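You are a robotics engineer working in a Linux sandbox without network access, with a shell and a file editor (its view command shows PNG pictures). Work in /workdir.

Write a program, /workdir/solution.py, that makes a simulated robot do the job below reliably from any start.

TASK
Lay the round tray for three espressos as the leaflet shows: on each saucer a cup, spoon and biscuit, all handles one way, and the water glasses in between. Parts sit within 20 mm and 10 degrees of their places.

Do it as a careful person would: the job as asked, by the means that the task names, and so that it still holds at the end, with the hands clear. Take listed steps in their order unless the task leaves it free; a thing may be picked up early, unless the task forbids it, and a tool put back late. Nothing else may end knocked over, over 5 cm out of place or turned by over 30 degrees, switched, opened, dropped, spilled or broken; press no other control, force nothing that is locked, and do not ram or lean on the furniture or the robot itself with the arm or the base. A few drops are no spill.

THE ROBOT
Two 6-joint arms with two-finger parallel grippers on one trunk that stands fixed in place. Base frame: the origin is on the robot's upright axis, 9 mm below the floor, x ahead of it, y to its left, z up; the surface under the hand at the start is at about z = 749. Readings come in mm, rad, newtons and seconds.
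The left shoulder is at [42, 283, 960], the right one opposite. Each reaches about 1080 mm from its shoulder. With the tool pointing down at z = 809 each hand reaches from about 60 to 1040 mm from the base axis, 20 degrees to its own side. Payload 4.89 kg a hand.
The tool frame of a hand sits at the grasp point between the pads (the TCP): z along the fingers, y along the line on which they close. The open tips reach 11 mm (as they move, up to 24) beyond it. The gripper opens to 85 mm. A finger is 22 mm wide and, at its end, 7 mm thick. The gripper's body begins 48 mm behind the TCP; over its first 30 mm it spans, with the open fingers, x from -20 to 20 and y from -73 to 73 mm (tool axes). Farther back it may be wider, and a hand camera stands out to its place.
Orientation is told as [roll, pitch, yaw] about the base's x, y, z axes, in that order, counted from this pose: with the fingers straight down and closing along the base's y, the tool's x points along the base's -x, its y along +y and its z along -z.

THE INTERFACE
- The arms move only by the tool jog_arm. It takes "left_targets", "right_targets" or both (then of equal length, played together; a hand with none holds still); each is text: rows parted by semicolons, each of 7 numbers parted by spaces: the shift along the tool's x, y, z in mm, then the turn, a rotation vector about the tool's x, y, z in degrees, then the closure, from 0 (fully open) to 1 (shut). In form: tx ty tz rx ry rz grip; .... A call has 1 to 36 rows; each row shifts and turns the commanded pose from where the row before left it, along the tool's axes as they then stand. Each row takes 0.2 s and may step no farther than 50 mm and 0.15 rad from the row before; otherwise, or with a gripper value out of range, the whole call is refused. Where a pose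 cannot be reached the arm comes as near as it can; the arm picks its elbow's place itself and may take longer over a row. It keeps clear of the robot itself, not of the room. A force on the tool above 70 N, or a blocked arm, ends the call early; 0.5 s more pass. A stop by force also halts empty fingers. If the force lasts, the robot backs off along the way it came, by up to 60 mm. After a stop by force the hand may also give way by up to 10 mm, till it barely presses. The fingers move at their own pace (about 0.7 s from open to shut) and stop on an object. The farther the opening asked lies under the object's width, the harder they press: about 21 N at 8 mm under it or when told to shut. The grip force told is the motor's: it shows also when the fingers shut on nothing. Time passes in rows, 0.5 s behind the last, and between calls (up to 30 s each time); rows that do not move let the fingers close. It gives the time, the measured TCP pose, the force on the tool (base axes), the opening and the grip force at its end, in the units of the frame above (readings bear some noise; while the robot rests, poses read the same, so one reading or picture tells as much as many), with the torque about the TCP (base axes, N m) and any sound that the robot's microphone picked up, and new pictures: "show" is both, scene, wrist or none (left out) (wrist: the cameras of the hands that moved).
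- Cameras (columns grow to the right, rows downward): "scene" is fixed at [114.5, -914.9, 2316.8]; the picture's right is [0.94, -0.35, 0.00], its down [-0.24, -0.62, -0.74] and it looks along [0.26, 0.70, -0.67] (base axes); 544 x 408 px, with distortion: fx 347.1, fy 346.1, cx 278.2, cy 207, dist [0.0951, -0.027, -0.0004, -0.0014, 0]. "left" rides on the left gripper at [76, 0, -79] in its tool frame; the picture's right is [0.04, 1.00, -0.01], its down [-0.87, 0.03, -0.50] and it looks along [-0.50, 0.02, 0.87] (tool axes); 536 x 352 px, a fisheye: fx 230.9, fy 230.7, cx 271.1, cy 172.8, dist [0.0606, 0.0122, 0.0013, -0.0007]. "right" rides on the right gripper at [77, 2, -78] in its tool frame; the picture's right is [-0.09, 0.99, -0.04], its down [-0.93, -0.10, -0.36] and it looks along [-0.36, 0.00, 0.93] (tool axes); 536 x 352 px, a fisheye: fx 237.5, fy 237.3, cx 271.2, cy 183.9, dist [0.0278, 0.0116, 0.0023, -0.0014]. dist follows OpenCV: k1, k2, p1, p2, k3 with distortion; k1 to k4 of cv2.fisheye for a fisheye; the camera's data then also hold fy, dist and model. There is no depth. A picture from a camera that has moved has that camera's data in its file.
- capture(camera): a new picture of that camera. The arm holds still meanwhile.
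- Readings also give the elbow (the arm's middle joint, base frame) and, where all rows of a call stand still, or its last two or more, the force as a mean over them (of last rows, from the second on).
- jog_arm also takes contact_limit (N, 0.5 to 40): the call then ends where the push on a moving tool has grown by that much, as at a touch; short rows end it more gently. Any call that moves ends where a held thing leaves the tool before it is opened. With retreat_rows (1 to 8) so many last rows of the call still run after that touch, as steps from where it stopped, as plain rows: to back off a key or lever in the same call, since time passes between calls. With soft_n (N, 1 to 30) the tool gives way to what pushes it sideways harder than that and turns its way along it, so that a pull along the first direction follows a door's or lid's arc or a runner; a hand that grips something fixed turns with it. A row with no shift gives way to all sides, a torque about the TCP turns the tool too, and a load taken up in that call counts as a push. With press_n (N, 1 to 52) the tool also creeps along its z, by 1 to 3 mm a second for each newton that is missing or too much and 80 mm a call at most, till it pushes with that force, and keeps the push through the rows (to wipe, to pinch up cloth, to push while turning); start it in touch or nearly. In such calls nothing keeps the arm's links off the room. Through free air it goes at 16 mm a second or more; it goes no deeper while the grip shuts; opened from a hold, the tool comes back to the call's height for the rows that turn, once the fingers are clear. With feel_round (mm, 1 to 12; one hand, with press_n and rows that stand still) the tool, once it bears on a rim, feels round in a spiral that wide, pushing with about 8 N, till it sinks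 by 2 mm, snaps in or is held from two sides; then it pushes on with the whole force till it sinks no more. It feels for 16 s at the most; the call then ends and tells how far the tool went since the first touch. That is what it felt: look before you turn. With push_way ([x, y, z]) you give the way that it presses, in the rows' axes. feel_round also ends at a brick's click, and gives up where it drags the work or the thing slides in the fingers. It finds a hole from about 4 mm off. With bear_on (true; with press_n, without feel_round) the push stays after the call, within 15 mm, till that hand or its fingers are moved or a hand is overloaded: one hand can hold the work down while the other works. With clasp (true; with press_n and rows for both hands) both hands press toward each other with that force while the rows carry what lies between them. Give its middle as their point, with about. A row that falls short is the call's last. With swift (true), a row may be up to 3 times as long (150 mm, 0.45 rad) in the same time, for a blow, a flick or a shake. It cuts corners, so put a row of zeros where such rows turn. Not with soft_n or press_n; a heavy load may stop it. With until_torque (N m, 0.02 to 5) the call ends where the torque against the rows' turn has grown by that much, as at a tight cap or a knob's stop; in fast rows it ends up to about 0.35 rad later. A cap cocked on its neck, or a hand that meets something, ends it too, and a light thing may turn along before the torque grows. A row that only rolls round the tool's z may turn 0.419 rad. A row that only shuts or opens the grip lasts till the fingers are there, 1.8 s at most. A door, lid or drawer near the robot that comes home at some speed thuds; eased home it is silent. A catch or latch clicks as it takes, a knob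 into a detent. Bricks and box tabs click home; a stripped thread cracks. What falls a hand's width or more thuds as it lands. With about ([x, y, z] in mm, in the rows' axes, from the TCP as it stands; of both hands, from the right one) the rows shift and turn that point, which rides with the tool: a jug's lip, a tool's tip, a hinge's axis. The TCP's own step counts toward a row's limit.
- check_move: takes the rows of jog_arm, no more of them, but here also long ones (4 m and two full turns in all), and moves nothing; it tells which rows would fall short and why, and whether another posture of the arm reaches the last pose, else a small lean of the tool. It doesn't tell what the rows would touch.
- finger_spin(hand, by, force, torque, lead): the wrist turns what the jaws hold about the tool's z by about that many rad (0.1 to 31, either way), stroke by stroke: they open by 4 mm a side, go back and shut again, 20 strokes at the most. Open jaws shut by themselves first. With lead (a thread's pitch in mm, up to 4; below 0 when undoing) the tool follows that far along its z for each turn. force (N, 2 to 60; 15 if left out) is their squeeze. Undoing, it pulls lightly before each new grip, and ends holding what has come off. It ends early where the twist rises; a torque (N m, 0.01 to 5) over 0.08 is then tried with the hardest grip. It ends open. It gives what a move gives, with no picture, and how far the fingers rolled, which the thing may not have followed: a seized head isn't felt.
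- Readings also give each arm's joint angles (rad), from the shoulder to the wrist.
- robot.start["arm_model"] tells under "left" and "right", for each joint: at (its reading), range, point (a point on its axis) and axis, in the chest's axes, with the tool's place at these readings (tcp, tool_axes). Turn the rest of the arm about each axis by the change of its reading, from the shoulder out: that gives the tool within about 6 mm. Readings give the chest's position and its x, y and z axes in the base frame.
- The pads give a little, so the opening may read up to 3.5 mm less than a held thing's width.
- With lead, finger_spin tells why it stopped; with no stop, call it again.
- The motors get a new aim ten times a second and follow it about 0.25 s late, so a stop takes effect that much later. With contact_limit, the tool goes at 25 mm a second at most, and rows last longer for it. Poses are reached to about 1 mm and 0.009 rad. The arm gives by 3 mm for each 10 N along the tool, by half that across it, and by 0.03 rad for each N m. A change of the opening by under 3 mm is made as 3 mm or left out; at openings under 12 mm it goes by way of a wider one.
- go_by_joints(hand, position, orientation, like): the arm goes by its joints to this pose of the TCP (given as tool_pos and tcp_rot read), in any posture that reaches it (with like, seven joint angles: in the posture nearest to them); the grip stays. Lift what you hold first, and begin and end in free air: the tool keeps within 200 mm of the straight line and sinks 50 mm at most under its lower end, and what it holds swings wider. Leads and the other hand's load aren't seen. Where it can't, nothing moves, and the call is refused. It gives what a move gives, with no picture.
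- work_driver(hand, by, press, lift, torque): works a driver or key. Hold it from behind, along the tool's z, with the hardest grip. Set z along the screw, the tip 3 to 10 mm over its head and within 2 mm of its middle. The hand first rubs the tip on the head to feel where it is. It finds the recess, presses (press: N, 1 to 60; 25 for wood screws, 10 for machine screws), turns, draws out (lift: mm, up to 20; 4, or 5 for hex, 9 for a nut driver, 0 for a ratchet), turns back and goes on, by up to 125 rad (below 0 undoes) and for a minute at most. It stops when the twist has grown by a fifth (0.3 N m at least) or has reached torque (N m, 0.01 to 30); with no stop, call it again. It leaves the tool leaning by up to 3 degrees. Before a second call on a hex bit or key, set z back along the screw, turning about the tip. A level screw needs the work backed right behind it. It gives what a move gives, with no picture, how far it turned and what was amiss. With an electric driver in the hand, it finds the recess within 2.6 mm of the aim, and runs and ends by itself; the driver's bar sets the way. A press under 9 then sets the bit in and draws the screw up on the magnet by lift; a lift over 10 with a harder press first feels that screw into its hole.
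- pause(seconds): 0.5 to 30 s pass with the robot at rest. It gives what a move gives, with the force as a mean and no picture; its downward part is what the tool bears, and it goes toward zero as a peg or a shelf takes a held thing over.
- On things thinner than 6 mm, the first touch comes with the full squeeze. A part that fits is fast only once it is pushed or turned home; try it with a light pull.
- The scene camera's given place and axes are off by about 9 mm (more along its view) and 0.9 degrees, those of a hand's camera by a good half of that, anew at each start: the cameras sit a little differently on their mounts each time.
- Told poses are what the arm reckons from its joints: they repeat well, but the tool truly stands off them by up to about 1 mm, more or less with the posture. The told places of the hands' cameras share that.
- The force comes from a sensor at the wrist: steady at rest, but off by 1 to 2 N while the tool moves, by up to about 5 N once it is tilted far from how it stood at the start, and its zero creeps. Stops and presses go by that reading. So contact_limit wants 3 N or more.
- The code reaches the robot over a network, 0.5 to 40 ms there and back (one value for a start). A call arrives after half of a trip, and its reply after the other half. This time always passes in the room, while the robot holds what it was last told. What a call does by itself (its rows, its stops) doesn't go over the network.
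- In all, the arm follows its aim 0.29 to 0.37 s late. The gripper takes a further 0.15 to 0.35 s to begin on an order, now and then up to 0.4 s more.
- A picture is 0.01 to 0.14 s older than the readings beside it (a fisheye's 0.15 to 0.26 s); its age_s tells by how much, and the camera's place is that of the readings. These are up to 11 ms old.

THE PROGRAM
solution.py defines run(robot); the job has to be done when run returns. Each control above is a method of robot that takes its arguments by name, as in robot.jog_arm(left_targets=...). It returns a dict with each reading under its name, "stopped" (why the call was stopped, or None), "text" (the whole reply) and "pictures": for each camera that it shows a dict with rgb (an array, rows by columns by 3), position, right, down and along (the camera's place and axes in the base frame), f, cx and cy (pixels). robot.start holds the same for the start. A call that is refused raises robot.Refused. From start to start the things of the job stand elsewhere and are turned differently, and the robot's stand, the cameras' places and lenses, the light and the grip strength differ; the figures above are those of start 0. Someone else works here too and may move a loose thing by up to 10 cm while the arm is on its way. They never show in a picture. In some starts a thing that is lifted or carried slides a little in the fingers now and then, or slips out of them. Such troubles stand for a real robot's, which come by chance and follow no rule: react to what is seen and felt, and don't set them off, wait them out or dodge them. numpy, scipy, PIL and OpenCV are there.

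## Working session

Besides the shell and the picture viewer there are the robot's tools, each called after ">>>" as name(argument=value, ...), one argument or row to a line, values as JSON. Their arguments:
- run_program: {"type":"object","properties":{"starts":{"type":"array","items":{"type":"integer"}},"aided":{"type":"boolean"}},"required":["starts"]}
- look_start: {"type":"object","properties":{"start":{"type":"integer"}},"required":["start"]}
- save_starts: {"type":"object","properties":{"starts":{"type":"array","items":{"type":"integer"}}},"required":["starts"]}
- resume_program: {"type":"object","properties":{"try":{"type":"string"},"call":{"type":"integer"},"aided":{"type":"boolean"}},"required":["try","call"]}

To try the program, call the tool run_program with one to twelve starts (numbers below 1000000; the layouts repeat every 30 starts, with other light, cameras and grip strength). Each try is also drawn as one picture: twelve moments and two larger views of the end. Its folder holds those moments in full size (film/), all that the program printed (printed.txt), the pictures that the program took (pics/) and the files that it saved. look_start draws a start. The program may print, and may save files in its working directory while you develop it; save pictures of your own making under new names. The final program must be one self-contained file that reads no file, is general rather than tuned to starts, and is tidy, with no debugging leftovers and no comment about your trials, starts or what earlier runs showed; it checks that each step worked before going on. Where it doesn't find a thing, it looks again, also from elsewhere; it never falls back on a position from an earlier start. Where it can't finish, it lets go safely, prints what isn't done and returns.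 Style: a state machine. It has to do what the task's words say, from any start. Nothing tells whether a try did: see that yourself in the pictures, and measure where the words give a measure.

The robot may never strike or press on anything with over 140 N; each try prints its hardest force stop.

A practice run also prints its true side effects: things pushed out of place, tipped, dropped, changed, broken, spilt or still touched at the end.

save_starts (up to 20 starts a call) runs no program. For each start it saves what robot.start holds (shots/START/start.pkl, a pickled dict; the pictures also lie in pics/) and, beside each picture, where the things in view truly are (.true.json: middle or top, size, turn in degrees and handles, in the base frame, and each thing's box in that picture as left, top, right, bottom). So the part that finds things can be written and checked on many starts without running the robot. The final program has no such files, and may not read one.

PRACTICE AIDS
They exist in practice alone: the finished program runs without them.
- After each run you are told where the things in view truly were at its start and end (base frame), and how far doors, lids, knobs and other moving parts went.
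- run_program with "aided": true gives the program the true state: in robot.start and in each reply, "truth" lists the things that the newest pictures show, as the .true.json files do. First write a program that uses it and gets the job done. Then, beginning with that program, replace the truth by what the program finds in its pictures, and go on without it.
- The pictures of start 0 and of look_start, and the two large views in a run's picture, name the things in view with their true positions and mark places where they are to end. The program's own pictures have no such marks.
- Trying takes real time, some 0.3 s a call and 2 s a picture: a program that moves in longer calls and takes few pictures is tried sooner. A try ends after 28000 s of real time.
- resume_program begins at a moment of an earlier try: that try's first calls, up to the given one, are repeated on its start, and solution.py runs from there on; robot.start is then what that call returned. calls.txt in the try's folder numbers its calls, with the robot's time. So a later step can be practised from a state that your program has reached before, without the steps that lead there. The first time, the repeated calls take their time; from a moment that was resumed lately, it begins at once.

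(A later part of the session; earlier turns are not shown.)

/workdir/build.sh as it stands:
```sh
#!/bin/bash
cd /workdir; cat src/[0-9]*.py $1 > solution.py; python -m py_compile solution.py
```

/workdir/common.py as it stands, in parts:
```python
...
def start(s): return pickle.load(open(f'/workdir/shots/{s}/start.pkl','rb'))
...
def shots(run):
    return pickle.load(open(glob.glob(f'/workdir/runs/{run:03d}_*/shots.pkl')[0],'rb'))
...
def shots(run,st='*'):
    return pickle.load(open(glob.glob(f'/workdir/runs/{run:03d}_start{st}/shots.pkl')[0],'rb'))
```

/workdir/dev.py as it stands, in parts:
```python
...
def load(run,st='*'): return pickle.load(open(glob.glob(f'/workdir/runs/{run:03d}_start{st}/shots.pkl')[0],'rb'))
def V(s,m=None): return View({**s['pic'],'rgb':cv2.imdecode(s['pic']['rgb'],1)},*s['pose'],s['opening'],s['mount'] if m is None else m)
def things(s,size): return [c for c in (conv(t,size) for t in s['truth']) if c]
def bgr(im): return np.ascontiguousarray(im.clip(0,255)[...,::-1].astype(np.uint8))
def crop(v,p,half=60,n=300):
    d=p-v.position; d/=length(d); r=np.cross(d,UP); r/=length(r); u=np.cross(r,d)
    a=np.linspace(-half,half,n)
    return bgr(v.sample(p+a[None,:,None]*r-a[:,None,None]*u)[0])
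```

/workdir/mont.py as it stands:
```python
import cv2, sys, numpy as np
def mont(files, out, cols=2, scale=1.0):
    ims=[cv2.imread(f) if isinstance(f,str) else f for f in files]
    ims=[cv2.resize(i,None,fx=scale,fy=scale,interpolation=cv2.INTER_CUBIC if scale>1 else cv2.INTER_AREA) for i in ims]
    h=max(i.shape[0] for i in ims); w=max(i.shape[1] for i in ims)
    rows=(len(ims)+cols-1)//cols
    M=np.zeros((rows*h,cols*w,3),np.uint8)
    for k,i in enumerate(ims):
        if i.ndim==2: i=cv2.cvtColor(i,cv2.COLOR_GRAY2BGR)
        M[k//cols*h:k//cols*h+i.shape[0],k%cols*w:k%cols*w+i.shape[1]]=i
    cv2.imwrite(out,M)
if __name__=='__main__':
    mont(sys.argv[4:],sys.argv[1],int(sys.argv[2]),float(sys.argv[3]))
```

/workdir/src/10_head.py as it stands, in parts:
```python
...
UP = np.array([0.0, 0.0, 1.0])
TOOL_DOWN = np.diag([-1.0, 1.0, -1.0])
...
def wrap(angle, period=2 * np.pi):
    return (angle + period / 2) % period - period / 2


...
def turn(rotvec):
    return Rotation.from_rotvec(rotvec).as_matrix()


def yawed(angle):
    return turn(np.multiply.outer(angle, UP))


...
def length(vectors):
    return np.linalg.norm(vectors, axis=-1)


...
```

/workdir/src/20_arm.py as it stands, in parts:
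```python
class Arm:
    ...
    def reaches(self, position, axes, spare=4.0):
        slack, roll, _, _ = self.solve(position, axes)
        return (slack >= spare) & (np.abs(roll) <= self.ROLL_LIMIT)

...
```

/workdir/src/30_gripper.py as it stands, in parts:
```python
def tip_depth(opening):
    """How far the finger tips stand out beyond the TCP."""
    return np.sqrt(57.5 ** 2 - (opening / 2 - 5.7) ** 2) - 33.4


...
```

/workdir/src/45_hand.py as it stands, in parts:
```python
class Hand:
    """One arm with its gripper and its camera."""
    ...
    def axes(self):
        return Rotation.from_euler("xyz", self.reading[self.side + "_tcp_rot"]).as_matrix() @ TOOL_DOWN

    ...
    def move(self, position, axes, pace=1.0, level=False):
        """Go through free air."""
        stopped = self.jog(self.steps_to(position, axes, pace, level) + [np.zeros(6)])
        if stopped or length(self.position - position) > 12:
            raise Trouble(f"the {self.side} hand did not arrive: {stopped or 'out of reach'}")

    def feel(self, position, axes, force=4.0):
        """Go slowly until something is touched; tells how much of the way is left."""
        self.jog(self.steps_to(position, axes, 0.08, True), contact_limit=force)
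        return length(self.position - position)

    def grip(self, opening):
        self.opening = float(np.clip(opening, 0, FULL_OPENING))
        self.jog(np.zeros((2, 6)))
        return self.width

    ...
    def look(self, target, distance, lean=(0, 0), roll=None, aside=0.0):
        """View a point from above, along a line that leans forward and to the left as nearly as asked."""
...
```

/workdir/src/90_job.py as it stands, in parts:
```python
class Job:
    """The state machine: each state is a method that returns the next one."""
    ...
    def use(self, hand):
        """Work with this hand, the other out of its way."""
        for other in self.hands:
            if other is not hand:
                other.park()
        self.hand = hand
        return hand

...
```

>>> run_program(
  starts=[67,74,83,86],
  aided=true,
)

```text
start 67: the program ran to its end; ended at 930 s after 505 calls; force stops 0; side effects: none; picture: runs/012_start67/film.png
truly, at the start (base frame, mm): round bar tray middle [787.0, 146.0, 756.0], turned -80.0 degrees; small saucer middle [631.0, 535.0, 761.0], turned 50.0 degrees; demitasse cup middle [1016.0, -22.0, 781.0], turned 44.0 degrees; demitasse spoon middle [776.0, -168.0, 765.0], turned 112.0 degrees; wrapped ginger biscuit middle [823.0, -287.0, 766.0], turned 23.0 degrees; small water glass middle [916.0, -79.0, 792.0], turned -82.0 degrees; small saucer middle [723.0, 401.0, 761.0], turned 82.0 degrees; demitasse cup middle [1036.0, -126.0, 781.0], turned -170.0 degrees; demitasse spoon middle [816.0, -152.0, 765.0], turned 108.0 degrees; wrapped ginger biscuit middle [877.0, -265.0, 766.0], turned 112.0 degrees; small water glass middle [930.0, -166.0, 792.0], turned 147.0 degrees; small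 saucer middle [846.0, 519.0, 761.0], turned 14.0 degrees; demitasse cup middle [1057.0, -221.0, 781.0], turned 157.0 degrees; demitasse spoon middle [856.0, -136.0, 765.0], turned 112.0 degrees; wrapped ginger biscuit middle [931.0, -244.0, 766.0], turned 110.0 degrees; small water glass middle [841.0, 405.0, 791.0], turned -170.0 degrees
truly, at the end (base frame, mm): round bar tray middle [787.0, 146.0, 756.0], turned -80.0 degrees; small saucer middle [886.0, 160.0, 757.0], turned 20.0 degrees; demitasse cup middle [756.0, 40.0, 788.0], turned -81.0 degrees; demitasse spoon middle [925.0, 162.0, 770.0], turned 101.0 degrees; wrapped ginger biscuit middle [832.0, -284.0, 766.0], turned 23.0 degrees; small water glass middle [867.0, 44.0, 787.0], turned -75.0 degrees; small saucer middle [725.0, 223.0, 757.0], turned 97.0 degrees; demitasse cup middle [887.0, 148.0, 788.0], turned -80.0 degrees; demitasse spoon middle [765.0, 225.0, 770.0], turned 101.0 degrees; wrapped ginger biscuit middle [842.0, 154.0, 767.0], turned 98.0 degrees; small water glass middle [658.0, 126.0, 787.0], turned 172.0 degrees; small saucer middle [753.0, 52.0, 757.0], turned 23.0 degrees; demitasse cup middle [725.0, 211.0, 788.0], turned -81.0 degrees; demitasse spoon middle [792.0, 54.0, 770.0], turned 100.0 degrees; wrapped ginger biscuit middle [932.0, -244.0, 766.0], turned 110.0 degrees; small water glass middle [834.0, 267.0, 787.0], turned -180.0 degrees
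se [2.4, -0.3, 2.3]
257.4 spoon left 0.8 ERR [-2.2  0.2  1.7] 2 tilt 11
   left 0.6 width 6.6 23.3
   lifted 6.6 33
   there 6.6
   held [-0.1 -0.1 -0.1] 2 tilt 6
   put left 2.3 True [0.7, 0.0, 1.6]
289.8 spoon left 0.9 ERR [-1.2  0.   1.7] 2 tilt 12
   left 0.8 width 6.6 24.0
   lifted 6.6 93
   there 6.6
   held [-1.1  0.5  1.1] 1 tilt 5
   put left 1.1 False [0.1, -0.1, 2.9]
325.6 spoon right 0.9 ERR [-2.2  0.2  1.7] 1 tilt 14
   left 0.9 width 47.6 20.7
   lifted 47.6 87
   there 47.6
   held [-0.8  0.1  0.1] -1 tilt 1
   put left 0.4 False [-0.8, 0.0, 0.6]
360.7 biscuit right 0.7 ERR [ 4.6  0.8 -6.2] -1 tilt 13
   left 0.8 width 45.2 2.4
carry: the right hand did not arrive: stopped in row 1 (right hand): the held thing left the tool; the commanded pose is now the measured one
   left 0.6 width 41.3 19.2
pick: bad grip
   left 0.5 width 43.3 17.4
carry: the right hand did not arrive: stopped in row 4 (right hand): the held thing left the tool; the commanded pose is now the measured one
   left 0.9 width 44.5 4.8
carry: the right hand did not arrive: stopped in row 2 (right hand): the held thing left the tool; the commanded pose is now the measured one
   left 1.1 width 43.3 17.1
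carry: the right hand did not arrive: stopped in row 4 (right hand): the held thing left the tool; the commanded pose is now the measured one
   left 0.2 width 41.0 18.9
pick: bad grip
   left 0.8 width 62.8 21.9
   lifted 62.8 97
   there 62.8
   held [-0.5 -0.5 -0.9] 0 tilt 1
   put left 0.7 False [-0.7, 0.2, -2.2]
706.2 cup right 1.1 ERR [-1.1 -0.2 -0.2] 1 tilt 0
   left 0.2 width 63.2 23.8
   lifted 63.2 97
   there 63.2
   held [ 0.1 -0.3 -0.6] -1 tilt 1
   put left 0.8 False [-0.1, -0.9, -2.4]
760.4 cup right 0.9 ERR [-1.9 -0.  -0.2] 0 tilt 0
   left 0.4 width 61.6 20.6
   lifted 61.6 97
   there 61.6
   held [ 0.1 -0.3 -0.9] -1 tilt 0
   put left 0.9 False [-0.5, -1.6, 2.3]
814.4 cup right 0.8 ERR [ 1.1 -0.5 -0.2] 0 tilt 0
   left 0.8 width 56.6 21.4
   lifted 56.6 40
   there 56.6
   held [-0.4  0.7 -0.1] 1 tilt 0
   put left 0.4 False [0.6, -0.8, -1.5]
851.9 glass left 0.0 ERR [ 0.7  0.1 -0.7] 0 tilt 0
   left 0.6 width 57.3 22.4
   lifted 57.3 40
   there 57.3
   held [-1.  -0.8 -0.3] 0 tilt 0
   put left 0.5 False [-0.4, -0.4, -0.3]
891.4 glass right 0.1 ERR [-0.8  0.4 -0.7] 0 tilt 0
   left 0.9 width 57.7 23.1
   lifted 57.7 90
   there 57.7
   held [0.4 0.6 0.6] 0 tilt 1
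   put left 0.5 False [-0.7, -0.9, -0.3]
924.5 glass right 0.0 ERR [ 0.6  0.5 -0.7] 0 tilt 0

start 74: the program ran to its end; ended at 1044 s after 595 calls; force stops 0; side effects: none; picture: runs/012_start74/film.png
truly, at the start (base frame, mm): round bar tray middle [857.0, -163.0, 760.0], turned -99.0 degrees; small saucer middle [804.0, 264.0, 766.0], turned -39.0 degrees; demitasse cup middle [996.0, -448.0, 785.0], turned -66.0 degrees; demitasse spoon middle [716.0, -429.0, 768.0], turned 87.0 degrees; wrapped ginger biscuit middle [691.0, -526.0, 770.0], turned -107.0 degrees; small water glass middle [897.0, -417.0, 796.0], turned -126.0 degrees; small saucer middle [876.0, 125.0, 766.0], turned 144.0 degrees; demitasse cup middle [960.0, -544.0, 785.0], turned -65.0 degrees; demitasse spoon middle [760.0, -448.0, 767.0], turned 69.0 degrees; wrapped ginger biscuit middle [751.0, -544.0, 770.0], turned -107.0 degrees; small water glass middle [863.0, -512.0, 796.0], turned -120.0 degrees; small saucer middle [978.0, 226.0, 766.0], turned 83.0 degrees; demitasse cup middle [939.0, -624.0, 785.0], turned -72.0 degrees; demitasse spoon middle [820.0, -460.0, 768.0], turned 81.0 degrees; wrapped ginger biscuit middle [819.0, -574.0, 770.0], turned 83.0 degrees; small water glass middle [985.0, 83.0, 796.0], turned 151.0 degrees
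truly, at the end (base frame, mm): round bar tray middle [857.0, -163.0, 760.0], turned -99.0 degrees; small saucer middle [826.0, -70.0, 762.0], turned -60.0 degrees; demitasse cup middle [793.0, -251.0, 793.0], turned -101.0 degrees; demitasse spoon middle [714.0, -449.0, 764.0], turned 73.0 degrees; wrapped ginger biscuit middle [752.0, -229.0, 771.0], turned -99.0 degrees; small water glass middle [902.0, -285.0, 791.0], turned -113.0 degrees; small saucer middle [954.0, -181.0, 762.0], turned 105.0 degrees; demitasse cup middle [824.0, -81.0, 793.0], turned -101.0 degrees; demitasse spoon middle [767.0, -455.0, 767.0], turned 96.0 degrees; wrapped ginger biscuit middle [911.0, -173.0, 771.0], turned 80.0 degrees; small water glass middle [943.0, -65.0, 791.0], turned -90.0 degrees; small saucer middle [795.0, -239.0, 762.0], turned 91.0 degrees; demitasse cup middle [951.0, -193.0, 793.0], turned -101.0 degrees; demitasse spoon middle [818.0, -469.0, 766.0], turned 80.0 degrees; wrapped ginger biscuit middle [782.0, -62.0, 771.0], turned -106.0 degrees; small water glass middle [731.0, -138.0, 791.0], turned 142.0 degrees
716.  -429.   762.5] [array([ 714. , -446. ,  760.5]), array([ 760. , -448. ,  761.5]), array([ 819. , -466. ,  761.5])]
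   GONE 281.1 spoon [ 820.  -460.   762.5] [array([ 714. , -446. ,  760.5]), array([ 760. , -448. ,  761.5]), array([ 819. , -466. ,  761.5])]
   touched
   left 3.3 width 0.0 28.6
pick: bad grip
   touched
   left 4.3 width 0.0 27.6
pick: bad grip
   touched
   left 4.5 width 0.0 28.5
pick: bad grip
   touched
   left 4.3 width 0.0 28.6
pick: bad grip
   touched
   left 4.4 width 0.0 28.6
pick: bad grip
   touched
   left 4.6 width 0.0 28.6
pick: bad grip
   touched
   left 4.5 width 0.0 28.9
pick: bad grip
   touched
   left 4.4 width 0.0 26.2
pick: bad grip
   left 0.2 width 46.6 20.8
   lifted 46.6 47
   there 46.6
   held [0.1 0.4 0.7] 0 tilt 1
   put left 0.7 False [-0.2, -1.0, 0.3]
711.0 biscuit right 0.9 ERR [ 4.9 -0.2 -6.3] 1 tilt 13
   left 0.9 width 46.6 20.6
   lifted 46.6 87
   there 46.6
   held [-0.  -0.6 -0.4] 0 tilt 0
   put left 0.5 False [-0.6, -1.4, 1.2]
749.1 biscuit right 0.9 ERR [ 3.9 -0.4 -6.3] -5 tilt 13
   left 0.3 width 46.6 21.0
   lifted 46.6 37
   there 46.6
   held [0.2 0.3 0.1] 1 tilt 0
   put left 0.5 False [-0.7, -0.4, 0.1]
781.7 biscuit right 2.2 ERR [ 4.5  1.8 -6.3] 2 tilt 13
   left 0.3 width 62.5 32.9
   lifted 62.5 96
   there 62.5
   held [-0.8 -0.8 -0.4] 0 tilt 0
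   put left 0.6 False [-1.0, -1.5, -0.5]
820.9 cup right 0.1 ERR [-0.7 -0.6  0.6] 0 tilt 0
   left 0.8 width 62.5 32.3
   lifted 62.5 96
   there 62.5
   held [-0.2  0.4 -0.7] 1 tilt 0
   put left 0.4 False [-0.4, 0.0, -1.0]
855.0 cup right 0.0 ERR [0.1 0.6 0.6] 0 tilt 0
   left 0.5 width 62.5 32.6
   lifted 62.5 96
   there 62.5
   held [ 0.4 -0.6 -0.5] 0 tilt 0
   put left 0.6 False [-0.3, 0.0, 0.5]
886.8 cup right 0.1 ERR [ 0.3 -0.4  0.6] 0 tilt 0
   left 0.8 width 55.9 31.2
   lifted 55.9 100
   there 55.9
   held [-0.6 -0.1 -1.2] 0 tilt 0
   put left 0.8 False [0.4, -0.3, 0.8]
922.3 glass right 0.1 ERR [ 0.4 -0.1  0. ] 0 tilt 0
pick: it was moved
   GONE 960.7 glass [ 898. -417.  757.] [array([ 895., -513.,  757.]), array([943., -65., 752.]), array([985.,  83., 757.])]
   left 0.2 width 57.4 32.4
   lifted 57.4 40
   there 57.4
   held [ 0.6 -0.8 -0.3] -1 tilt 0
   put left 0.9 False [-0.6, -0.5, 0.1]
996.5 glass right 0.0 ERR [1.4 0.2 0. ] -1 tilt 0
   left 0.3 width 57.0 32.1
   lifted 57.0 90
   there 57.0
   held [ 0.6 -0.6 -0.8] 0 tilt 0
   put left 0.2 False [-0.8, 1.7, -1.2]
1038.4 glass left 0.3 ERR [-0.   0.5  0. ] 0 tilt 0

start 83: the program ran to its end; ended at 829 s after 475 calls; force stops 1, the hardest at 70 N; side effects: none; picture: runs/012_start83/film.png
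truly, at the start (base frame, mm): round bar tray middle [786.0, 97.0, 761.0], turned -60.0 degrees; small saucer middle [603.0, 449.0, 766.0], turned 12.0 degrees; demitasse cup middle [1042.0, -114.0, 785.0], turned -33.0 degrees; demitasse spoon middle [778.0, -199.0, 769.0], turned 97.0 degrees; wrapped ginger biscuit middle [802.0, -321.0, 770.0], turned -82.0 degrees; small water glass middle [921.0, -133.0, 795.0], turned -23.0 degrees; small saucer middle [714.0, 358.0, 766.0], turned -21.0 degrees; demitasse cup middle [1054.0, -213.0, 785.0], turned -47.0 degrees; demitasse spoon middle [823.0, -219.0, 766.0], turned 88.0 degrees; wrapped ginger biscuit middle [860.0, -312.0, 770.0], turned 122.0 degrees; small water glass middle [939.0, -236.0, 795.0], turned 75.0 degrees; small saucer middle [796.0, 483.0, 766.0], turned 12.0 degrees; demitasse cup middle [1038.0, -281.0, 785.0], turned 117.0 degrees; demitasse spoon middle [864.0, -213.0, 766.0], turned 94.0 degrees; wrapped ginger biscuit middle [929.0, -310.0, 770.0], turned 128.0 degrees; small water glass middle [844.0, 389.0, 796.0], turned -174.0 degrees
truly, at the end (base frame, mm): round bar tray middle [786.0, 97.0, 761.0], turned -60.0 degrees; small saucer middle [881.0, 115.0, 762.0], turned -11.0 degrees; demitasse cup middle [884.0, 103.0, 792.0], turned -80.0 degrees; demitasse spoon middle [921.0, 117.0, 774.0], turned 103.0 degrees; wrapped ginger biscuit middle [838.0, 108.0, 772.0], turned -79.0 degrees; small water glass middle [868.0, 2.0, 791.0], turned -6.0 degrees; small saucer middle [724.0, 170.0, 762.0], turned -15.0 degrees; demitasse cup middle [758.0, -5.0, 792.0], turned -79.0 degrees; demitasse spoon middle [764.0, 172.0, 775.0], turned 103.0 degrees; wrapped ginger biscuit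 middle [680.0, 163.0, 772.0], turned 102.0 degrees; small water glass middle [662.0, 73.0, 791.0], turned 97.0 degrees; small saucer middle [756.0, 6.0, 762.0], turned 15.0 degrees; demitasse cup middle [726.0, 160.0, 792.0], turned -78.0 degrees; demitasse spoon middle [867.0, -217.0, 766.0], turned 95.0 degrees; wrapped ginger biscuit middle [713.0, -2.0, 772.0], turned 102.0 degrees; small water glass middle [825.0, 217.0, 791.0], turned 172.0 degrees
n right 1.1 ERR [-1.  -1.6  2. ] 2 tilt 11
   touched
   left 5.2 width 0.0 23.7
pick: bad grip
   GONE 331.1 glass [ 939. -236.  757.] [array([ 921., -133.,  757.]), array([ 983., -230.,  757.]), array([844., 389., 757.])]
   touched
   left 5.2 width 0.0 24.2
pick: bad grip
   touched
   left 5.1 width 0.0 22.4
pick: bad grip
   left 0.3 width 45.6 25.0
   lifted 45.6 38
   there 45.6
   held [-0.6 -0.1 -0.3] 0 tilt 1
   put left 0.4 False [0.2, -0.1, -0.3]
465.5 biscuit right 0.6 ERR [ 0.9  2.1 -5.8] -8 tilt 14
   left 0.6 width 46.0 25.3
   lifted 46.0 36
   there 46.0
   held [-0.6  0.2 -2.6] -1 tilt 11
   put left 0.5 False [0.1, -0.9, 0.0]
   GONE 502.8 spoon [921.  120.  769.5] [array([912. , 109. , 766.5]), array([764. , 172. , 769.5]), array([ 867. , -217. ,  760.5])]
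502.8 biscuit left 3.2 ERR [ 2.7  0.7 -5.8] 2 tilt 15
   left 0.8 width 6.4 32.4
   lifted 6.4 31
   there 6.4
   held [-0.7 -1.1 -0.4] 1 tilt 7
   put left 1.5 False [0.6, -0.7, 3.1]
532.9 spoon left 1.5 ERR [-1.  -1.6  1. ] 2 tilt 11
   left 0.4 width 45.6 19.9
   lifted 45.6 38
   there 45.2
   held [0.1 0.1 1.9] 0 tilt 5
   put left 0.4 False [0.6, -0.4, 0.1]
571.5 biscuit right 0.4 ERR [ 2.8  1.7 -5.8] 1 tilt 15
   left 1.1 width 45.6 19.4
   lifted 45.6 38
   there 45.6
   held [-0.6  0.1 -0.7] 0 tilt 1
   put left 0.7 False [-0.2, -0.4, 0.1]
604.6 biscuit right 0.4 ERR [ 3.6  0.5 -5.8] 1 tilt 14
   left 0.5 width 60.8 31.2
   lifted 60.8 97
   there 60.8
   held [-0.1 -0.3 -0.2] 0 tilt 0
   put left 0.7 False [0.2, 0.5, -2.4]
645.3 cup right 3.2 ERR [ 0.9 -0.9 -0.1] -1 tilt 0
   left 0.9 width 60.0 29.0
   lifted 60.0 97
   there 60.0
   held [-0.9  0.2 -0.9] 1 tilt 0
   put left 0.6 False [-0.2, -0.8, -0.2]
680.1 cup right 0.7 ERR [-0.1  1.3 -0.1] 1 tilt 0
   left 0.5 width 59.6 32.4
   lifted 59.6 97
   there 59.6
   held [ 0.  -0.  -0.6] 0 tilt 1
   put left 0.4 False [0.4, 0.4, -1.9]
714.5 cup right 1.1 ERR [-0.1  0.3 -0.1] 0 tilt 0
   left 0.5 width 54.0 26.9
   lifted 54.0 40
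   there 54.0
   held [0.1 0.8 0.2] 1 tilt 0
   put left 0.9 False [0.8, -0.9, -0.8]
750.1 glass left 0.0 ERR [-0.7  0.5  0. ] 0 tilt 0
   left 0.2 width 54.8 28.7
   lifted 54.8 40
   there 54.8
   held [-0.4 -0.5 -0.7] 0 tilt 1
   put left 0.5 False [0.3, 0.4, -1.5]
789.9 glass right 0.0 ERR [-0.3 -0.5  0. ] 1 tilt 0
   left 0.3 width 55.5 31.9
   lifted 55.5 80
   there 55.5
   held [ 0.1 -0.  -0.3] 0 tilt 0
   put left 0.8 False [0.3, 0.2, -1.4]
823.4 glass right 0.1 ERR [0.4 0.  0. ] 0 tilt 0

start 86: the program ran to its end; ended at 707 s after 383 calls; force stops 0; side effects: none; picture: runs/012_start86/film.png
truly, at the start (base frame, mm): round bar tray middle [825.0, 69.0, 748.0], turned -74.0 degrees; small saucer middle [658.0, 430.0, 754.0], turned 108.0 degrees; demitasse cup middle [1037.0, -174.0, 772.0], turned -42.0 degrees; demitasse spoon middle [790.0, -247.0, 757.0], turned 90.0 degrees; wrapped ginger biscuit middle [788.0, -356.0, 758.0], turned 93.0 degrees; small water glass middle [928.0, -195.0, 782.0], turned -175.0 degrees; small saucer middle [759.0, 327.0, 754.0], turned 31.0 degrees; demitasse cup middle [1046.0, -272.0, 772.0], turned -52.0 degrees; demitasse spoon middle [824.0, -240.0, 757.0], turned 93.0 degrees; wrapped ginger biscuit middle [846.0, -353.0, 758.0], turned 93.0 degrees; small water glass middle [924.0, -271.0, 782.0], turned 99.0 degrees; small saucer middle [824.0, 482.0, 754.0], turned 32.0 degrees; demitasse cup middle [1061.0, -360.0, 772.0], turned -47.0 degrees; demitasse spoon middle [867.0, -237.0, 757.0], turned 93.0 degrees; wrapped ginger biscuit middle [904.0, -349.0, 758.0], turned 93.0 degrees; small water glass middle [867.0, 353.0, 782.0], turned -53.0 degrees
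truly, at the end (base frame, mm): round bar tray middle [825.0, 69.0, 748.0], turned -74.0 degrees; small saucer middle [916.0, 78.0, 749.0], turned 83.0 degrees; demitasse cup middle [788.0, -25.0, 778.0], turned -84.0 degrees; demitasse spoon middle [953.0, 78.0, 761.0], turned 99.0 degrees; wrapped ginger biscuit middle [727.0, 141.0, 759.0], turned 96.0 degrees; small water glass middle [894.0, -28.0, 777.0], turned 173.0 degrees; small saucer middle [771.0, 145.0, 749.0], turned 40.0 degrees; demitasse cup middle [772.0, 134.0, 778.0], turned -84.0 degrees; demitasse spoon middle [809.0, 145.0, 761.0], turned 97.0 degrees; wrapped ginger biscuit middle [874.0, 73.0, 758.0], turned 97.0 degrees; small water glass middle [704.0, 58.0, 777.0], turned 127.0 degrees; small saucer middle [787.0, -15.0, 749.0], turned 37.0 degrees; demitasse cup middle [918.0, 67.0, 778.0], turned -85.0 degrees; demitasse spoon middle [825.0, -15.0, 761.0], turned 99.0 degrees; wrapped ginger biscuit middle [744.0, -19.0, 759.0], turned 96.0 degrees; small water glass middle [874.0, 180.0, 777.0], turned -68.0 degrees
t 26
   put left 3.5 False [-1.2, 1.3, 4.9]
223.9 saucer left 1.1 ERR [ 0.8 -1.  -0. ] 0 tilt 0
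   left 0.5 width 6.1 36.7
   lifted 6.1 32
   there 6.1
   held [-0.1 -0.2  0.7] 2 tilt 8
   put left 0.8 False [0.4, -0.9, 1.6]
271.0 spoon left 1.2 ERR [-3.2 -0.5  0.5] 8 tilt 13
   left 0.6 width 6.5 37.1
   lifted 6.5 30
   there 6.5
   held [ 0.3 -0.2  1.3] 1 tilt 13
   put left 1.6 False [0.7, -0.5, 0.9]
300.1 spoon left 1.6 ERR [-2.1  0.4  1.5] 3 tilt 15
   left 0.6 width 6.5 36.3
   lifted 6.5 32
   there 6.5
   held [-0.3  0.3  0.8] -1 tilt 4
   put left 1.2 False [1.9, -1.7, 2.2]
339.3 spoon right 1.0 ERR [-1.1  0.3  1.5] 1 tilt 11
   left 0.9 width 6.5 36.9
   lifted 6.5 92
   there 6.5
   held [-0.4  0.6  0.7] 2 tilt 8
   put left 0.8 False [0.8, -2.1, 3.0]
370.3 spoon right 1.3 ERR [-1.1  0.3  1.5] 3 tilt 12
   left 0.5 width 43.9 22.5
   lifted 43.9 36
   there 43.9
   held [-0.4  0.1 -0.3] 0 tilt 1
   put left 0.6 False [0.5, -0.9, 0.4]
405.4 biscuit right 0.7 ERR [ 3.1 -0.9 -6. ] 1 tilt 14
   left 0.3 width 43.6 22.1
   lifted 43.6 36
   there 43.6
   held [-0.2 -0.2  0. ] 0 tilt 0
   put left 0.2 False [0.7, -0.6, 0.4]
441.0 biscuit right 0.4 ERR [ 1.2  0.3 -5. ] 0 tilt 16
   left 0.4 width 43.9 21.8
   lifted 43.9 86
   there 43.9
   held [-0.8 -0.  -0.4] 0 tilt 0
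   put left 1.0 False [1.2, -2.2, 0.9]
477.1 biscuit right 1.2 ERR [ 2.2  0.2 -5. ] 0 tilt 15
   left 0.7 width 58.3 33.4
   lifted 58.3 96
   there 58.3
   held [ 1.4 -0.5 -0.7] -1 tilt 0
   put left 0.7 False [0.5, -2.2, 4.9]
515.8 cup right 3.9 ERR [ 1.  -0.2  0.3] -1 tilt 0
   left 0.5 width 58.3 34.7
   lifted 58.3 96
   there 58.3
   held [ 0.5 -0.1 -1.1] 0 tilt 1
   put left 0.6 False [0.0, -1.1, 1.8]
551.1 cup right 0.7 ERR [-0.2 -0.1  0.3] 0 tilt 0
   left 0.3 width 57.6 31.7
   lifted 57.6 96
   there 57.6
   held [-0.2  1.3 -0.3] 0 tilt 0
   put left 0.9 False [0.2, -0.8, 1.1]
589.2 cup right 0.6 ERR [-0.1  0.9  0.3] 0 tilt 0
   left 0.4 width 53.3 34.7
   lifted 53.3 40
   there 53.3
   held [ 0.3  0.1 -1. ] 0 tilt 0
   put left 0.4 False [0.1, 0.0, -1.7]
628.0 glass left 0.0 ERR [ 0.1  0.5 -0. ] -1 tilt 0
   left 0.7 width 52.9 31.6
   lifted 52.9 40
   there 52.9
   held [-0.3  0.5  0. ] 1 tilt 0
   put left 0.5 False [-0.7, -0.4, -0.9]
667.4 glass right 0.0 ERR [-0.3  0.6 -0. ] 1 tilt 0
   left 0.7 width 52.9 32.6
   lifted 52.9 80
   there 52.9
   held [ 0.2 -0.1 -0.7] 0 tilt 0
   put left 0.5 False [-1.0, 0.1, 1.2]
702.1 glass right 0.0 ERR [ 0.1  0.2 -0. ] 0 tilt 0
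```

```bash
cd /workdir; grep -h -v '^   [lthp]' runs/012_start83/printed.txt | head -12 | cut -c1-220; grep -h 'saucer.*ERR\|fits\|^ \[\|^touch' runs/012_start{67,74,86}/printed.txt; grep -A8 -m1 'touched' runs/012_start74/printed.txt | cut -c1-150; cat > t7.py <<'E'
from dev import *
o=[]
for st,k,n in ((74,'spoon',[0,1,2,5]),(83,'spoon',[2,4]),(67,'biscuit',[2,3,4,5])):
    S=load(12,st)['shots']
    L=[s for s in S if s.get('kind')==k]
    for i in n:
        s=L[i]; o.append(crop(V(s),s['target']+(12*UP if s['tag']=='held' else 0),55,330))
        t=min([t for t in things(s,1) if t.name==k],key=lambda t:length(t.position-s['target'])); print(st,s['time'],s['tag'],[t.t[k] for k in('centre','yaw','tilt','foot_top_z')],np.round(s['pose'][1][:,2],2)*100,np.round(s['pose'][1][:,1],2)*100)
mont(o,'v/a.png',5)
E
python t7.py
```

```text
touch -0.8297675111554099
fits [[785.1  97.3 772.2 182.3]
 [785.3  97.5 772.3 182. ]]
138.8 saucer left 0.9 ERR [ 1.8 -0.3  0. ] -2 tilt 0
176.6 saucer left 0.9 ERR [1.9 0.2 0. ] 0 tilt 0
216.4 saucer left 0.9 ERR [ 1.5 -1.   0. ] 0 tilt 0
249.8 spoon left 1.0 ERR [-0.6  0.3  2. ] 2 tilt 11
287.8 spoon right 1.1 ERR [-1.  -1.6  2. ] 2 tilt 11
pick: bad grip
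   GONE 331.1 glass [ 939. -236.  757.] [array([ 921., -133.,  757.]), array([ 983., -230.,  757.]), array([844., 389., 757.])]
pick: bad grip
pick: bad grip
touch -0.49457716811582486
fits [[786.4 145.4 767.7 188.8]
 [786.1 145.2 767.6 188.1]]
142.1 saucer left 0.8 ERR [ 0.8 -0.6 -0.7] 0 tilt 0
182.7 saucer left 0.8 ERR [-0.1  0.5 -0.7] 1 tilt 0
223.1 saucer left 0.8 ERR [ 1.4 -1.2 -0.7] 2 tilt 0
touch -0.25895223413806434
fits [[ 857.8 -162.8  771.8  187. ]
 [ 858.2 -162.7  771.8  187.3]]
139.7 saucer right 0.7 ERR [-0.7  0.   0. ] 0 tilt 0
187.5 saucer left 0.7 ERR [ 0.3 -0.1  0. ] 0 tilt 0
237.0 saucer left 0.7 ERR [ 1.6 -1.5  0. ] 1 tilt 0
touch 0.5172239561226206
fits [[824.   69.5 758.4 174.3]
 [824.2  69.6 758.5 174.8]]
142.4 saucer left 1.1 ERR [ 0.6 -0.6 -0. ] 1 tilt 0
182.6 saucer left 1.1 ERR [ 0.4  0.8 -0. ] 2 tilt 0
223.9 saucer left 1.1 ERR [ 0.8 -1.  -0. ] 0 tilt 0
   touched
   left 2.5 width 0.0 25.7
pick: bad grip
   GONE 281.1 spoon [ 716.  -429.   762.5] [array([ 714. , -446. ,  760.5]), array([ 760. , -448. ,  761.5]), array([ 819. , -466. ,  761.5])]
   GONE 281.1 spoon [ 820.  -460.   762.5] [array([ 714. , -446. ,  760.5]), array([ 760. , -448. ,  761.5]), array([ 819. , -466. ,  761.5])]
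   touched
   left 3.3 width 0.0 28.6
pick: bad grip
   touched
74 244.3 hover [[716.0, -429.0, 768.0], 87.0, 4, [761.0, 775.0]] [ 15.  16. -98.] [-99.   7. -14.]
74 293.1 hover [[760.0, -448.0, 767.0], 69.0, 1, [761.0, 773.0]] [ 19.  10. -98.] [-92.  37. -14.]
74 342.1 hover [[760.0, -451.0, 766.0], 60.0, 3, [759.0, 774.0]] [ 20.   8. -98.] [-85.  52. -14.]
74 488.1 hover [[761.0, -453.0, 767.0], 68.0, 7, [755.0, 778.0]] [ 13.  -5. -99.] [-92.  37. -14.]
83 264.4 hover [[823.0, -219.0, 766.0], 88.0, 3, [759.0, 774.0]] [ 14.  -0. -99.] [-99.   3. -14.]
83 295.8 hover [[864.0, -214.0, 766.0], 94.0, 3, [759.0, 774.0]] [ 15. -16. -97.] [-99.  -9. -14.]
67 370.1 hover [[823.0, -287.0, 766.0], 23.0, 0, [761.0, 771.0]] [  -4.    8. -100.] [92. 39. -0.]
67 421.8 hover [[823.0, -288.0, 766.0], 22.0, 0, [761.0, 771.0]] [  -3.    8. -100.] [93. 37.  0.]
67 474.5 hover [[823.0, -288.0, 766.0], 22.0, 0, [761.0, 771.0]] [  -3.    8. -100.] [93. 38. -0.]
67 526.0 hover [[827.0, -286.0, 766.0], 23.0, 0, [761.0, 771.0]] [  -4.    8. -100.] [92. 39.  0.]
```

View /workdir/v/a.png

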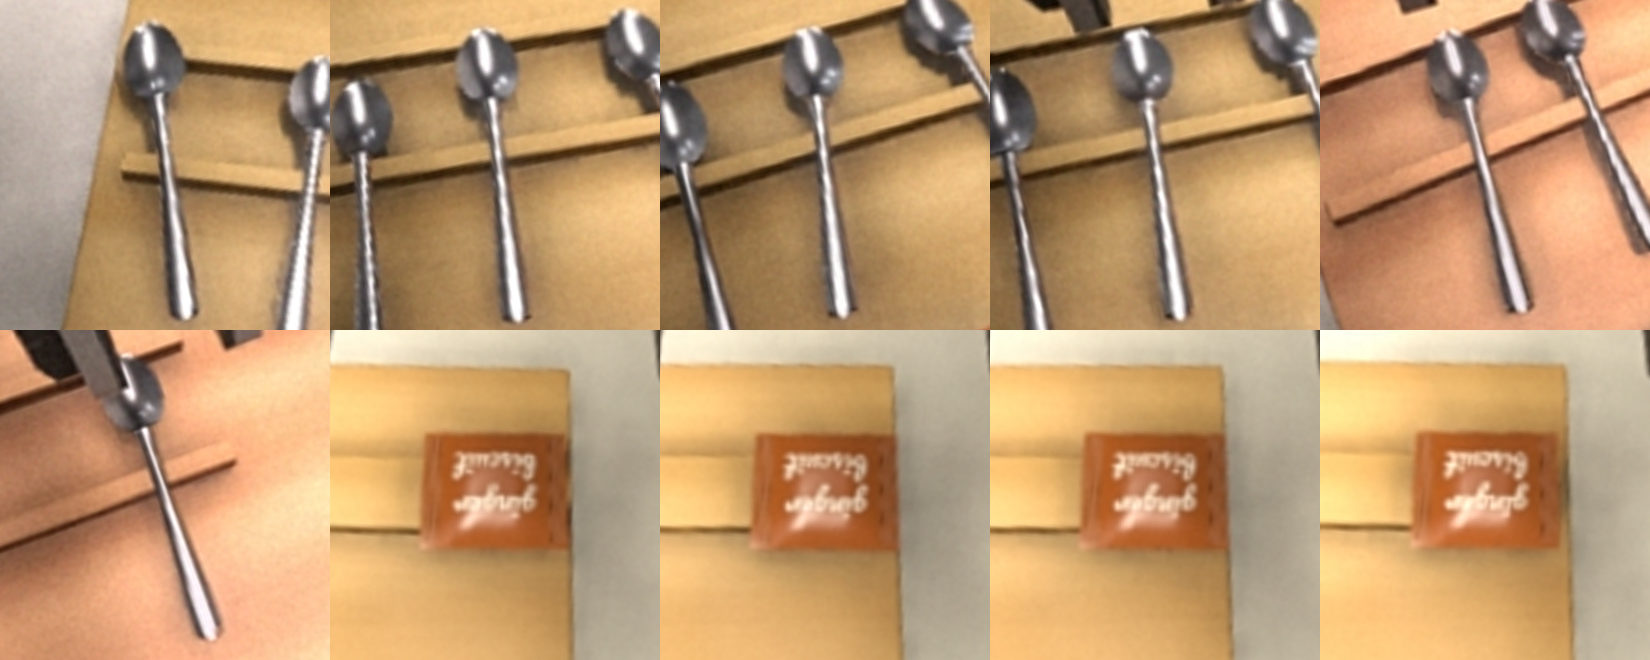

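```bash
cd /workdir && cat > src/dev_exp.py <<'E'


import pickle
np.set_printoptions(precision=1, suppress=True, linewidth=200)
def run(robot):
    job=Job(robot); h=job.use(job.hands[1]); shots=[]
    def tr():
        r=robot.capture(camera='right'); shots.append(r['pictures']['right']['rgb']); return r['truth']
    T=robot.start['truth']; b=min([t for t in T if 'biscuit' in t['name']],key=lambda t:t['centre'][0])
    for dz,sq in ((-6,6),(-3,6)):
        c=np.array(b['centre']); w=b['size'][0]; ax=yawed(wrap(np.radians(b['yaw']-90),np.pi))@TOOL_DOWN
        p=c+(dz+tip_depth(w))*UP
        h.opening=w+14; h.move(p+100*UP,ax); h.move(p+20*UP,ax); print(h.feel(p,ax),h.reading['right_contact_force']); tr()
        for o in (w-sq,w-sq,w-12):
            h.grip(o); b=min(tr(),key=lambda t:length(t['centre']-c)); print(o,h.width,h.reading['right_gripper_force'],h.reading['right_contact_force'],h.position-p,b['centre'],b['tilt'],h.reading['time'])
        try: h.move(p+8*UP,ax,.2)
        except Trouble as t: print('lost')
        b=min(tr(),key=lambda t:length(t['centre']-c)); print(h.width,b['centre'])
        h.feel(p+UP,ax); h.grip(w+14); b=min(robot.capture(camera='right')['truth'],key=lambda t:length(t['centre']-c))
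    pickle.dump(shots,open('shots.pkl','wb'))
E
./build.sh src/dev_exp.py
```

```text
(no output)
```

>>> run_program(
  starts=[67],
  aided=true,
)

```text
start 67: the program ran to its end; ended at 34 s after 31 calls; force stops 0; side effects: the hand isn't clear of trio biscuit; picture: runs/013_start67/film.png
truly, at the start (base frame, mm): round bar tray middle [787.0, 146.0, 756.0], turned -80.0 degrees; small saucer middle [631.0, 535.0, 761.0], turned 50.0 degrees; demitasse cup middle [1016.0, -22.0, 781.0], turned 44.0 degrees; demitasse spoon middle [776.0, -168.0, 765.0], turned 112.0 degrees; wrapped ginger biscuit middle [823.0, -287.0, 766.0], turned 23.0 degrees; small water glass middle [916.0, -79.0, 792.0], turned -82.0 degrees; small saucer middle [723.0, 401.0, 761.0], turned 82.0 degrees; demitasse cup middle [1036.0, -126.0, 781.0], turned -170.0 degrees; demitasse spoon middle [816.0, -152.0, 765.0], turned 108.0 degrees; wrapped ginger biscuit middle [877.0, -265.0, 766.0], turned 112.0 degrees; small water glass middle [930.0, -166.0, 792.0], turned 147.0 degrees; small saucer middle [846.0, 519.0, 761.0], turned 14.0 degrees; demitasse cup middle [1057.0, -221.0, 781.0], turned 157.0 degrees; demitasse spoon middle [856.0, -136.0, 765.0], turned 112.0 degrees; wrapped ginger biscuit middle [931.0, -244.0, 766.0], turned 110.0 degrees; small water glass middle [841.0, 405.0, 791.0], turned -170.0 degrees
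truly, at the end (base frame, mm): round bar tray middle [787.0, 146.0, 756.0], turned -80.0 degrees; small saucer middle [631.0, 535.0, 761.0], turned 50.0 degrees; demitasse cup middle [1016.0, -22.0, 781.0], turned 44.0 degrees; demitasse spoon middle [776.0, -168.0, 765.0], turned 112.0 degrees; wrapped ginger biscuit middle [823.0, -287.0, 766.0], turned 23.0 degrees; small water glass middle [916.0, -79.0, 792.0], turned -82.0 degrees; small saucer middle [723.0, 401.0, 761.0], turned 82.0 degrees; demitasse cup middle [1036.0, -126.0, 781.0], turned -170.0 degrees; demitasse spoon middle [816.0, -152.0, 765.0], turned 108.0 degrees; wrapped ginger biscuit middle [877.0, -265.0, 766.0], turned 112.0 degrees; small water glass middle [930.0, -166.0, 792.0], turned 147.0 degrees; small saucer middle [846.0, 519.0, 761.0], turned 14.0 degrees; demitasse cup middle [1057.0, -221.0, 781.0], turned 157.0 degrees; demitasse spoon middle [856.0, -136.0, 765.0], turned 112.0 degrees; wrapped ginger biscuit middle [931.0, -244.0, 766.0], turned 110.0 degrees; small water glass middle [841.0, 405.0, 791.0], turned -170.0 degrees
0.3009989776545267 [0.2, -0.7, 0.4]
41.0 47.2 23.3 [1.3, 0.2, 3.3] [ 0.  -0.2  1.2] [823.0, -287.0, 766.0] 0 12.9
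41.0 47.2 22.7 [1.2, 0.1, 3.4] [ 0.  -0.2  1.2] [823.0, -287.0, 766.0] 0 14.0
35.0 47.2 22.8 [1.3, 0.0, 3.2] [ 0.  -0.2  1.2] [823.0, -287.0, 766.0] 0 15.0
47.2 [823.0, -287.0, 771.0]
0.4586954140246264 [-0.3, 0.0, 0.5]
41.0 47.6 23.2 [0.1, -0.2, 3.6] [0.1 0.4 0.4] [823.0, -287.0, 766.0] 0 27.7
41.0 47.6 23.4 [0.1, 0.2, 3.5] [0.1 0.4 0.4] [823.0, -287.0, 766.0] 0 28.8
35.0 47.6 23.0 [-0.1, 0.0, 3.9] [0.  0.4 0.4] [823.0, -287.0, 766.0] 0 29.8
47.6 [823.0, -288.0, 773.0]
```

```bash
cd /workdir && awk '$2>365 && $2<380' runs/012_start67/calls.txt | cut -c1-150; cat > src/dev_exp.py <<'E'


import pickle
np.set_printoptions(precision=1, suppress=True, linewidth=200)
def run(robot):
    h=Hand.__new__(Hand); h.robot=robot; h.side='right'; shots=[]
    h.reading=robot.pause(seconds=0.5)
    def tr():
        r=robot.capture(camera='right'); shots.append(r['pictures']['right']['rgb']); return r['truth']
    c=np.array([823,-287,766.]); tr(); print(h.position,h.width,h.axes[:,2]*100)
    for o in (41.4,41.4,41.4,35,25):
        h.grip(o); b=min(tr(),key=lambda t:length(t['centre']-c)); print(o,h.width,h.reading['right_gripper_force'],h.reading['right_contact_force'],h.position,b['centre'],b['tilt'],h.reading['time'])
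    pickle.dump(shots,open('shots.pkl','wb'))
E
./build.sh src/dev_exp.py
```

```text
200 365.9 s jog_arm
201 365.9 s capture
202 370.1 s jog_arm
203 370.1 s capture
204 371.9 s jog_arm
205 374.2 s jog_arm
206 376.5 s jog_arm
207 377.0 s jog_arm
208 378.7 s jog_arm
```

>>> resume_program(
  try="012_start67",
  call=205,
  aided=true,
)

```text
start 67: the program ran to its end; ended at 382 s after 12 calls; force stops 0; side effects: trio board is still touched; trio biscuit is still touched; picture: runs/014_start67/film.png
truly, at the start (base frame, mm): round bar tray middle [787.0, 146.0, 756.0], turned -80.0 degrees; small saucer middle [631.0, 535.0, 761.0], turned 50.0 degrees; demitasse cup middle [1016.0, -22.0, 781.0], turned 44.0 degrees; demitasse spoon middle [776.0, -168.0, 765.0], turned 112.0 degrees; wrapped ginger biscuit middle [823.0, -287.0, 766.0], turned 23.0 degrees; small water glass middle [916.0, -79.0, 792.0], turned -82.0 degrees; small saucer middle [723.0, 401.0, 761.0], turned 82.0 degrees; demitasse cup middle [1036.0, -126.0, 781.0], turned -170.0 degrees; demitasse spoon middle [816.0, -152.0, 765.0], turned 108.0 degrees; wrapped ginger biscuit middle [877.0, -265.0, 766.0], turned 112.0 degrees; small water glass middle [930.0, -166.0, 792.0], turned 147.0 degrees; small saucer middle [846.0, 519.0, 761.0], turned 14.0 degrees; demitasse cup middle [1057.0, -221.0, 781.0], turned 157.0 degrees; demitasse spoon middle [856.0, -136.0, 765.0], turned 112.0 degrees; wrapped ginger biscuit middle [931.0, -244.0, 766.0], turned 110.0 degrees; small water glass middle [841.0, 405.0, 791.0], turned -170.0 degrees
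truly, at the end (base frame, mm): round bar tray middle [787.0, 146.0, 756.0], turned -80.0 degrees; small saucer middle [886.0, 160.0, 757.0], turned 20.0 degrees; demitasse cup middle [1016.0, -22.0, 781.0], turned 44.0 degrees; demitasse spoon middle [925.0, 162.0, 770.0], turned 101.0 degrees; wrapped ginger biscuit middle [822.0, -266.0, 779.0], turned -142.0 degrees; small water glass middle [916.0, -79.0, 792.0], turned -82.0 degrees; small saucer middle [725.0, 223.0, 757.0], turned 97.0 degrees; demitasse cup middle [1037.0, -126.0, 781.0], turned -170.0 degrees; demitasse spoon middle [765.0, 225.0, 770.0], turned 101.0 degrees; wrapped ginger biscuit middle [842.0, 154.0, 767.0], turned 98.0 degrees; small water glass middle [931.0, -167.0, 792.0], turned 147.0 degrees; small saucer middle [753.0, 52.0, 757.0], turned 23.0 degrees; demitasse cup middle [1058.0, -221.0, 781.0], turned 157.0 degrees; demitasse spoon middle [792.0, 54.0, 770.0], turned 100.0 degrees; wrapped ginger biscuit middle [932.0, -244.0, 766.0], turned 110.0 degrees; small water glass middle [841.0, 405.0, 791.0], turned -170.0 degrees
[ 823.1 -287.7  782. ] 61.2 [ -3.2   8.5 -99.6]
41.4 41.3 0.0 [0.9, 0.0, 2.3] [ 824.1 -287.3  787.6] [827.0, -286.0, 769.0] 17 377.5
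41.4 41.7 0.4 [-0.5, -0.5, 0.9] [ 823.7 -287.3  784.2] [825.0, -286.0, 771.0] 24 378.6
41.4 41.7 1.2 [-0.3, -0.2, 0.3] [ 823.8 -287.3  784.2] [825.0, -286.0, 771.0] 24 379.7
35 35.1 0.1 [-0.5, -0.3, 3.1] [ 824.3 -287.6  784.9] [825.0, -269.0, 778.0] 118 380.8
25 25.7 0.9 [-1.5, -1.7, 2.6] [ 823.9 -287.6  785.9] [822.0, -266.0, 779.0] 115 382.2
```

```bash
cd /workdir && python - <<'E'
from dev import *
S=load(14)[:4]+load(13)[:4]
mont([bgr(s[130:330,170:370]) for s in S],'v/a.png',4,2)
E
```

```text
(no output)
```

View /workdir/v/a.png

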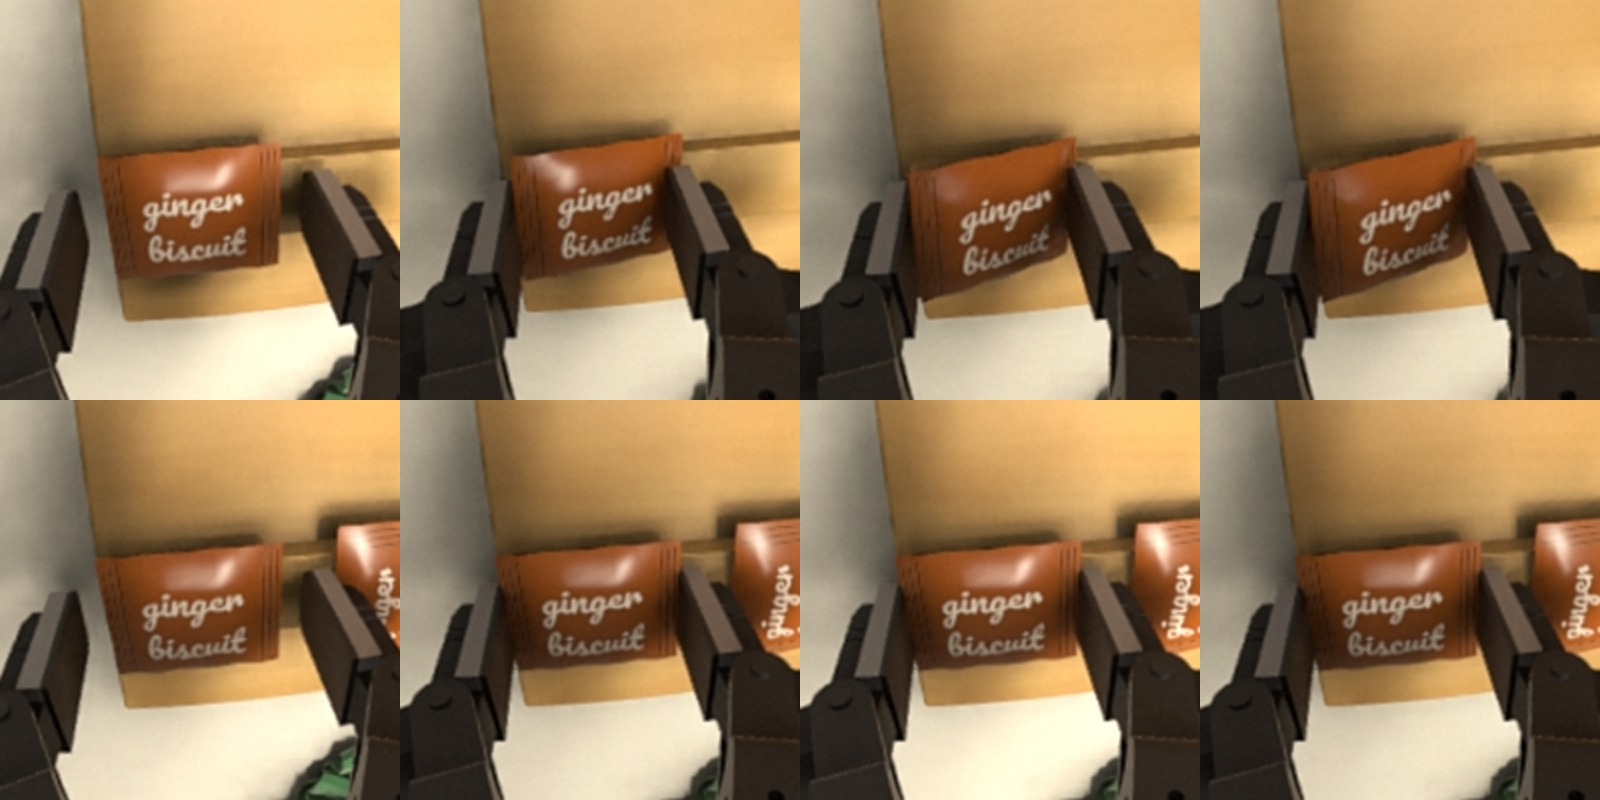

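```bash
cd /workdir && cat > src/dev_exp.py <<'E'


import itertools
np.set_printoptions(precision=1, suppress=True, linewidth=200)
def run(robot):
    job=Job(robot); h=job.use(job.hands[1]); log=open('log.txt','w')
    B=lambda T:[t for t in T if 'biscuit' in t['name']]
    h.look(np.mean([b['centre'] for b in B(robot.start['truth'])],0),240)
    T=robot.capture(camera='right')['truth']
    for b in B(T):
        for side,dz,tilt,sq in [(1,-3,0,6),(1,-3,5,6),(1,-4,20,6),(1,-4,0,2),(0,-6,0,2),(0,-6,5,2),(0,-3,5,2),(0,-8,20,2),(0,-9,0,6),(0,-9,5,6),(0,-8,20,6),(0,-6,0,6),(0,-3,0,6),(0,-6,5,6)]:
            if b['tilt']>3: break
            c=np.array(b['centre']); w=b['size'][side]; ax=yawed(wrap(np.radians(b['yaw']-90+90*side),np.pi))@turn([0,-np.radians(tilt),0])@TOOL_DOWN
            p=c+(dz+11*np.sin(np.radians(tilt)))*UP-tip_depth(w)*ax[:,2]
            if not h.arm.reaches(p+25*UP,ax): continue
            try:
                h.opening=w+9; h.move(p+22*UP,ax); left=h.feel(p,ax)
                if h.reading['stopped']: h.move(h.position+1.5*UP,ax)
                p=h.position
                h.grip(w-sq); b=min(B(h.reading['truth']),key=lambda t:length(t['centre']-c))
                print(side,dz,tilt,sq,'|',round(left,1),round(h.width-w,1),h.reading['right_gripper_force'],h.reading['right_contact_force'][2],round((h.position-p)[2],1),b['tilt'],file=log)
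                h.grip(w+9); h.move(p+22*UP,ax)
            except Trouble as t: print(t,file=log)
            b=min(B(h.reading['truth']),key=lambda t:length(t['centre']-c))
        print('-',file=log)
    log.close()
E
./build.sh src/dev_exp.py
```

```text
(no output)
```

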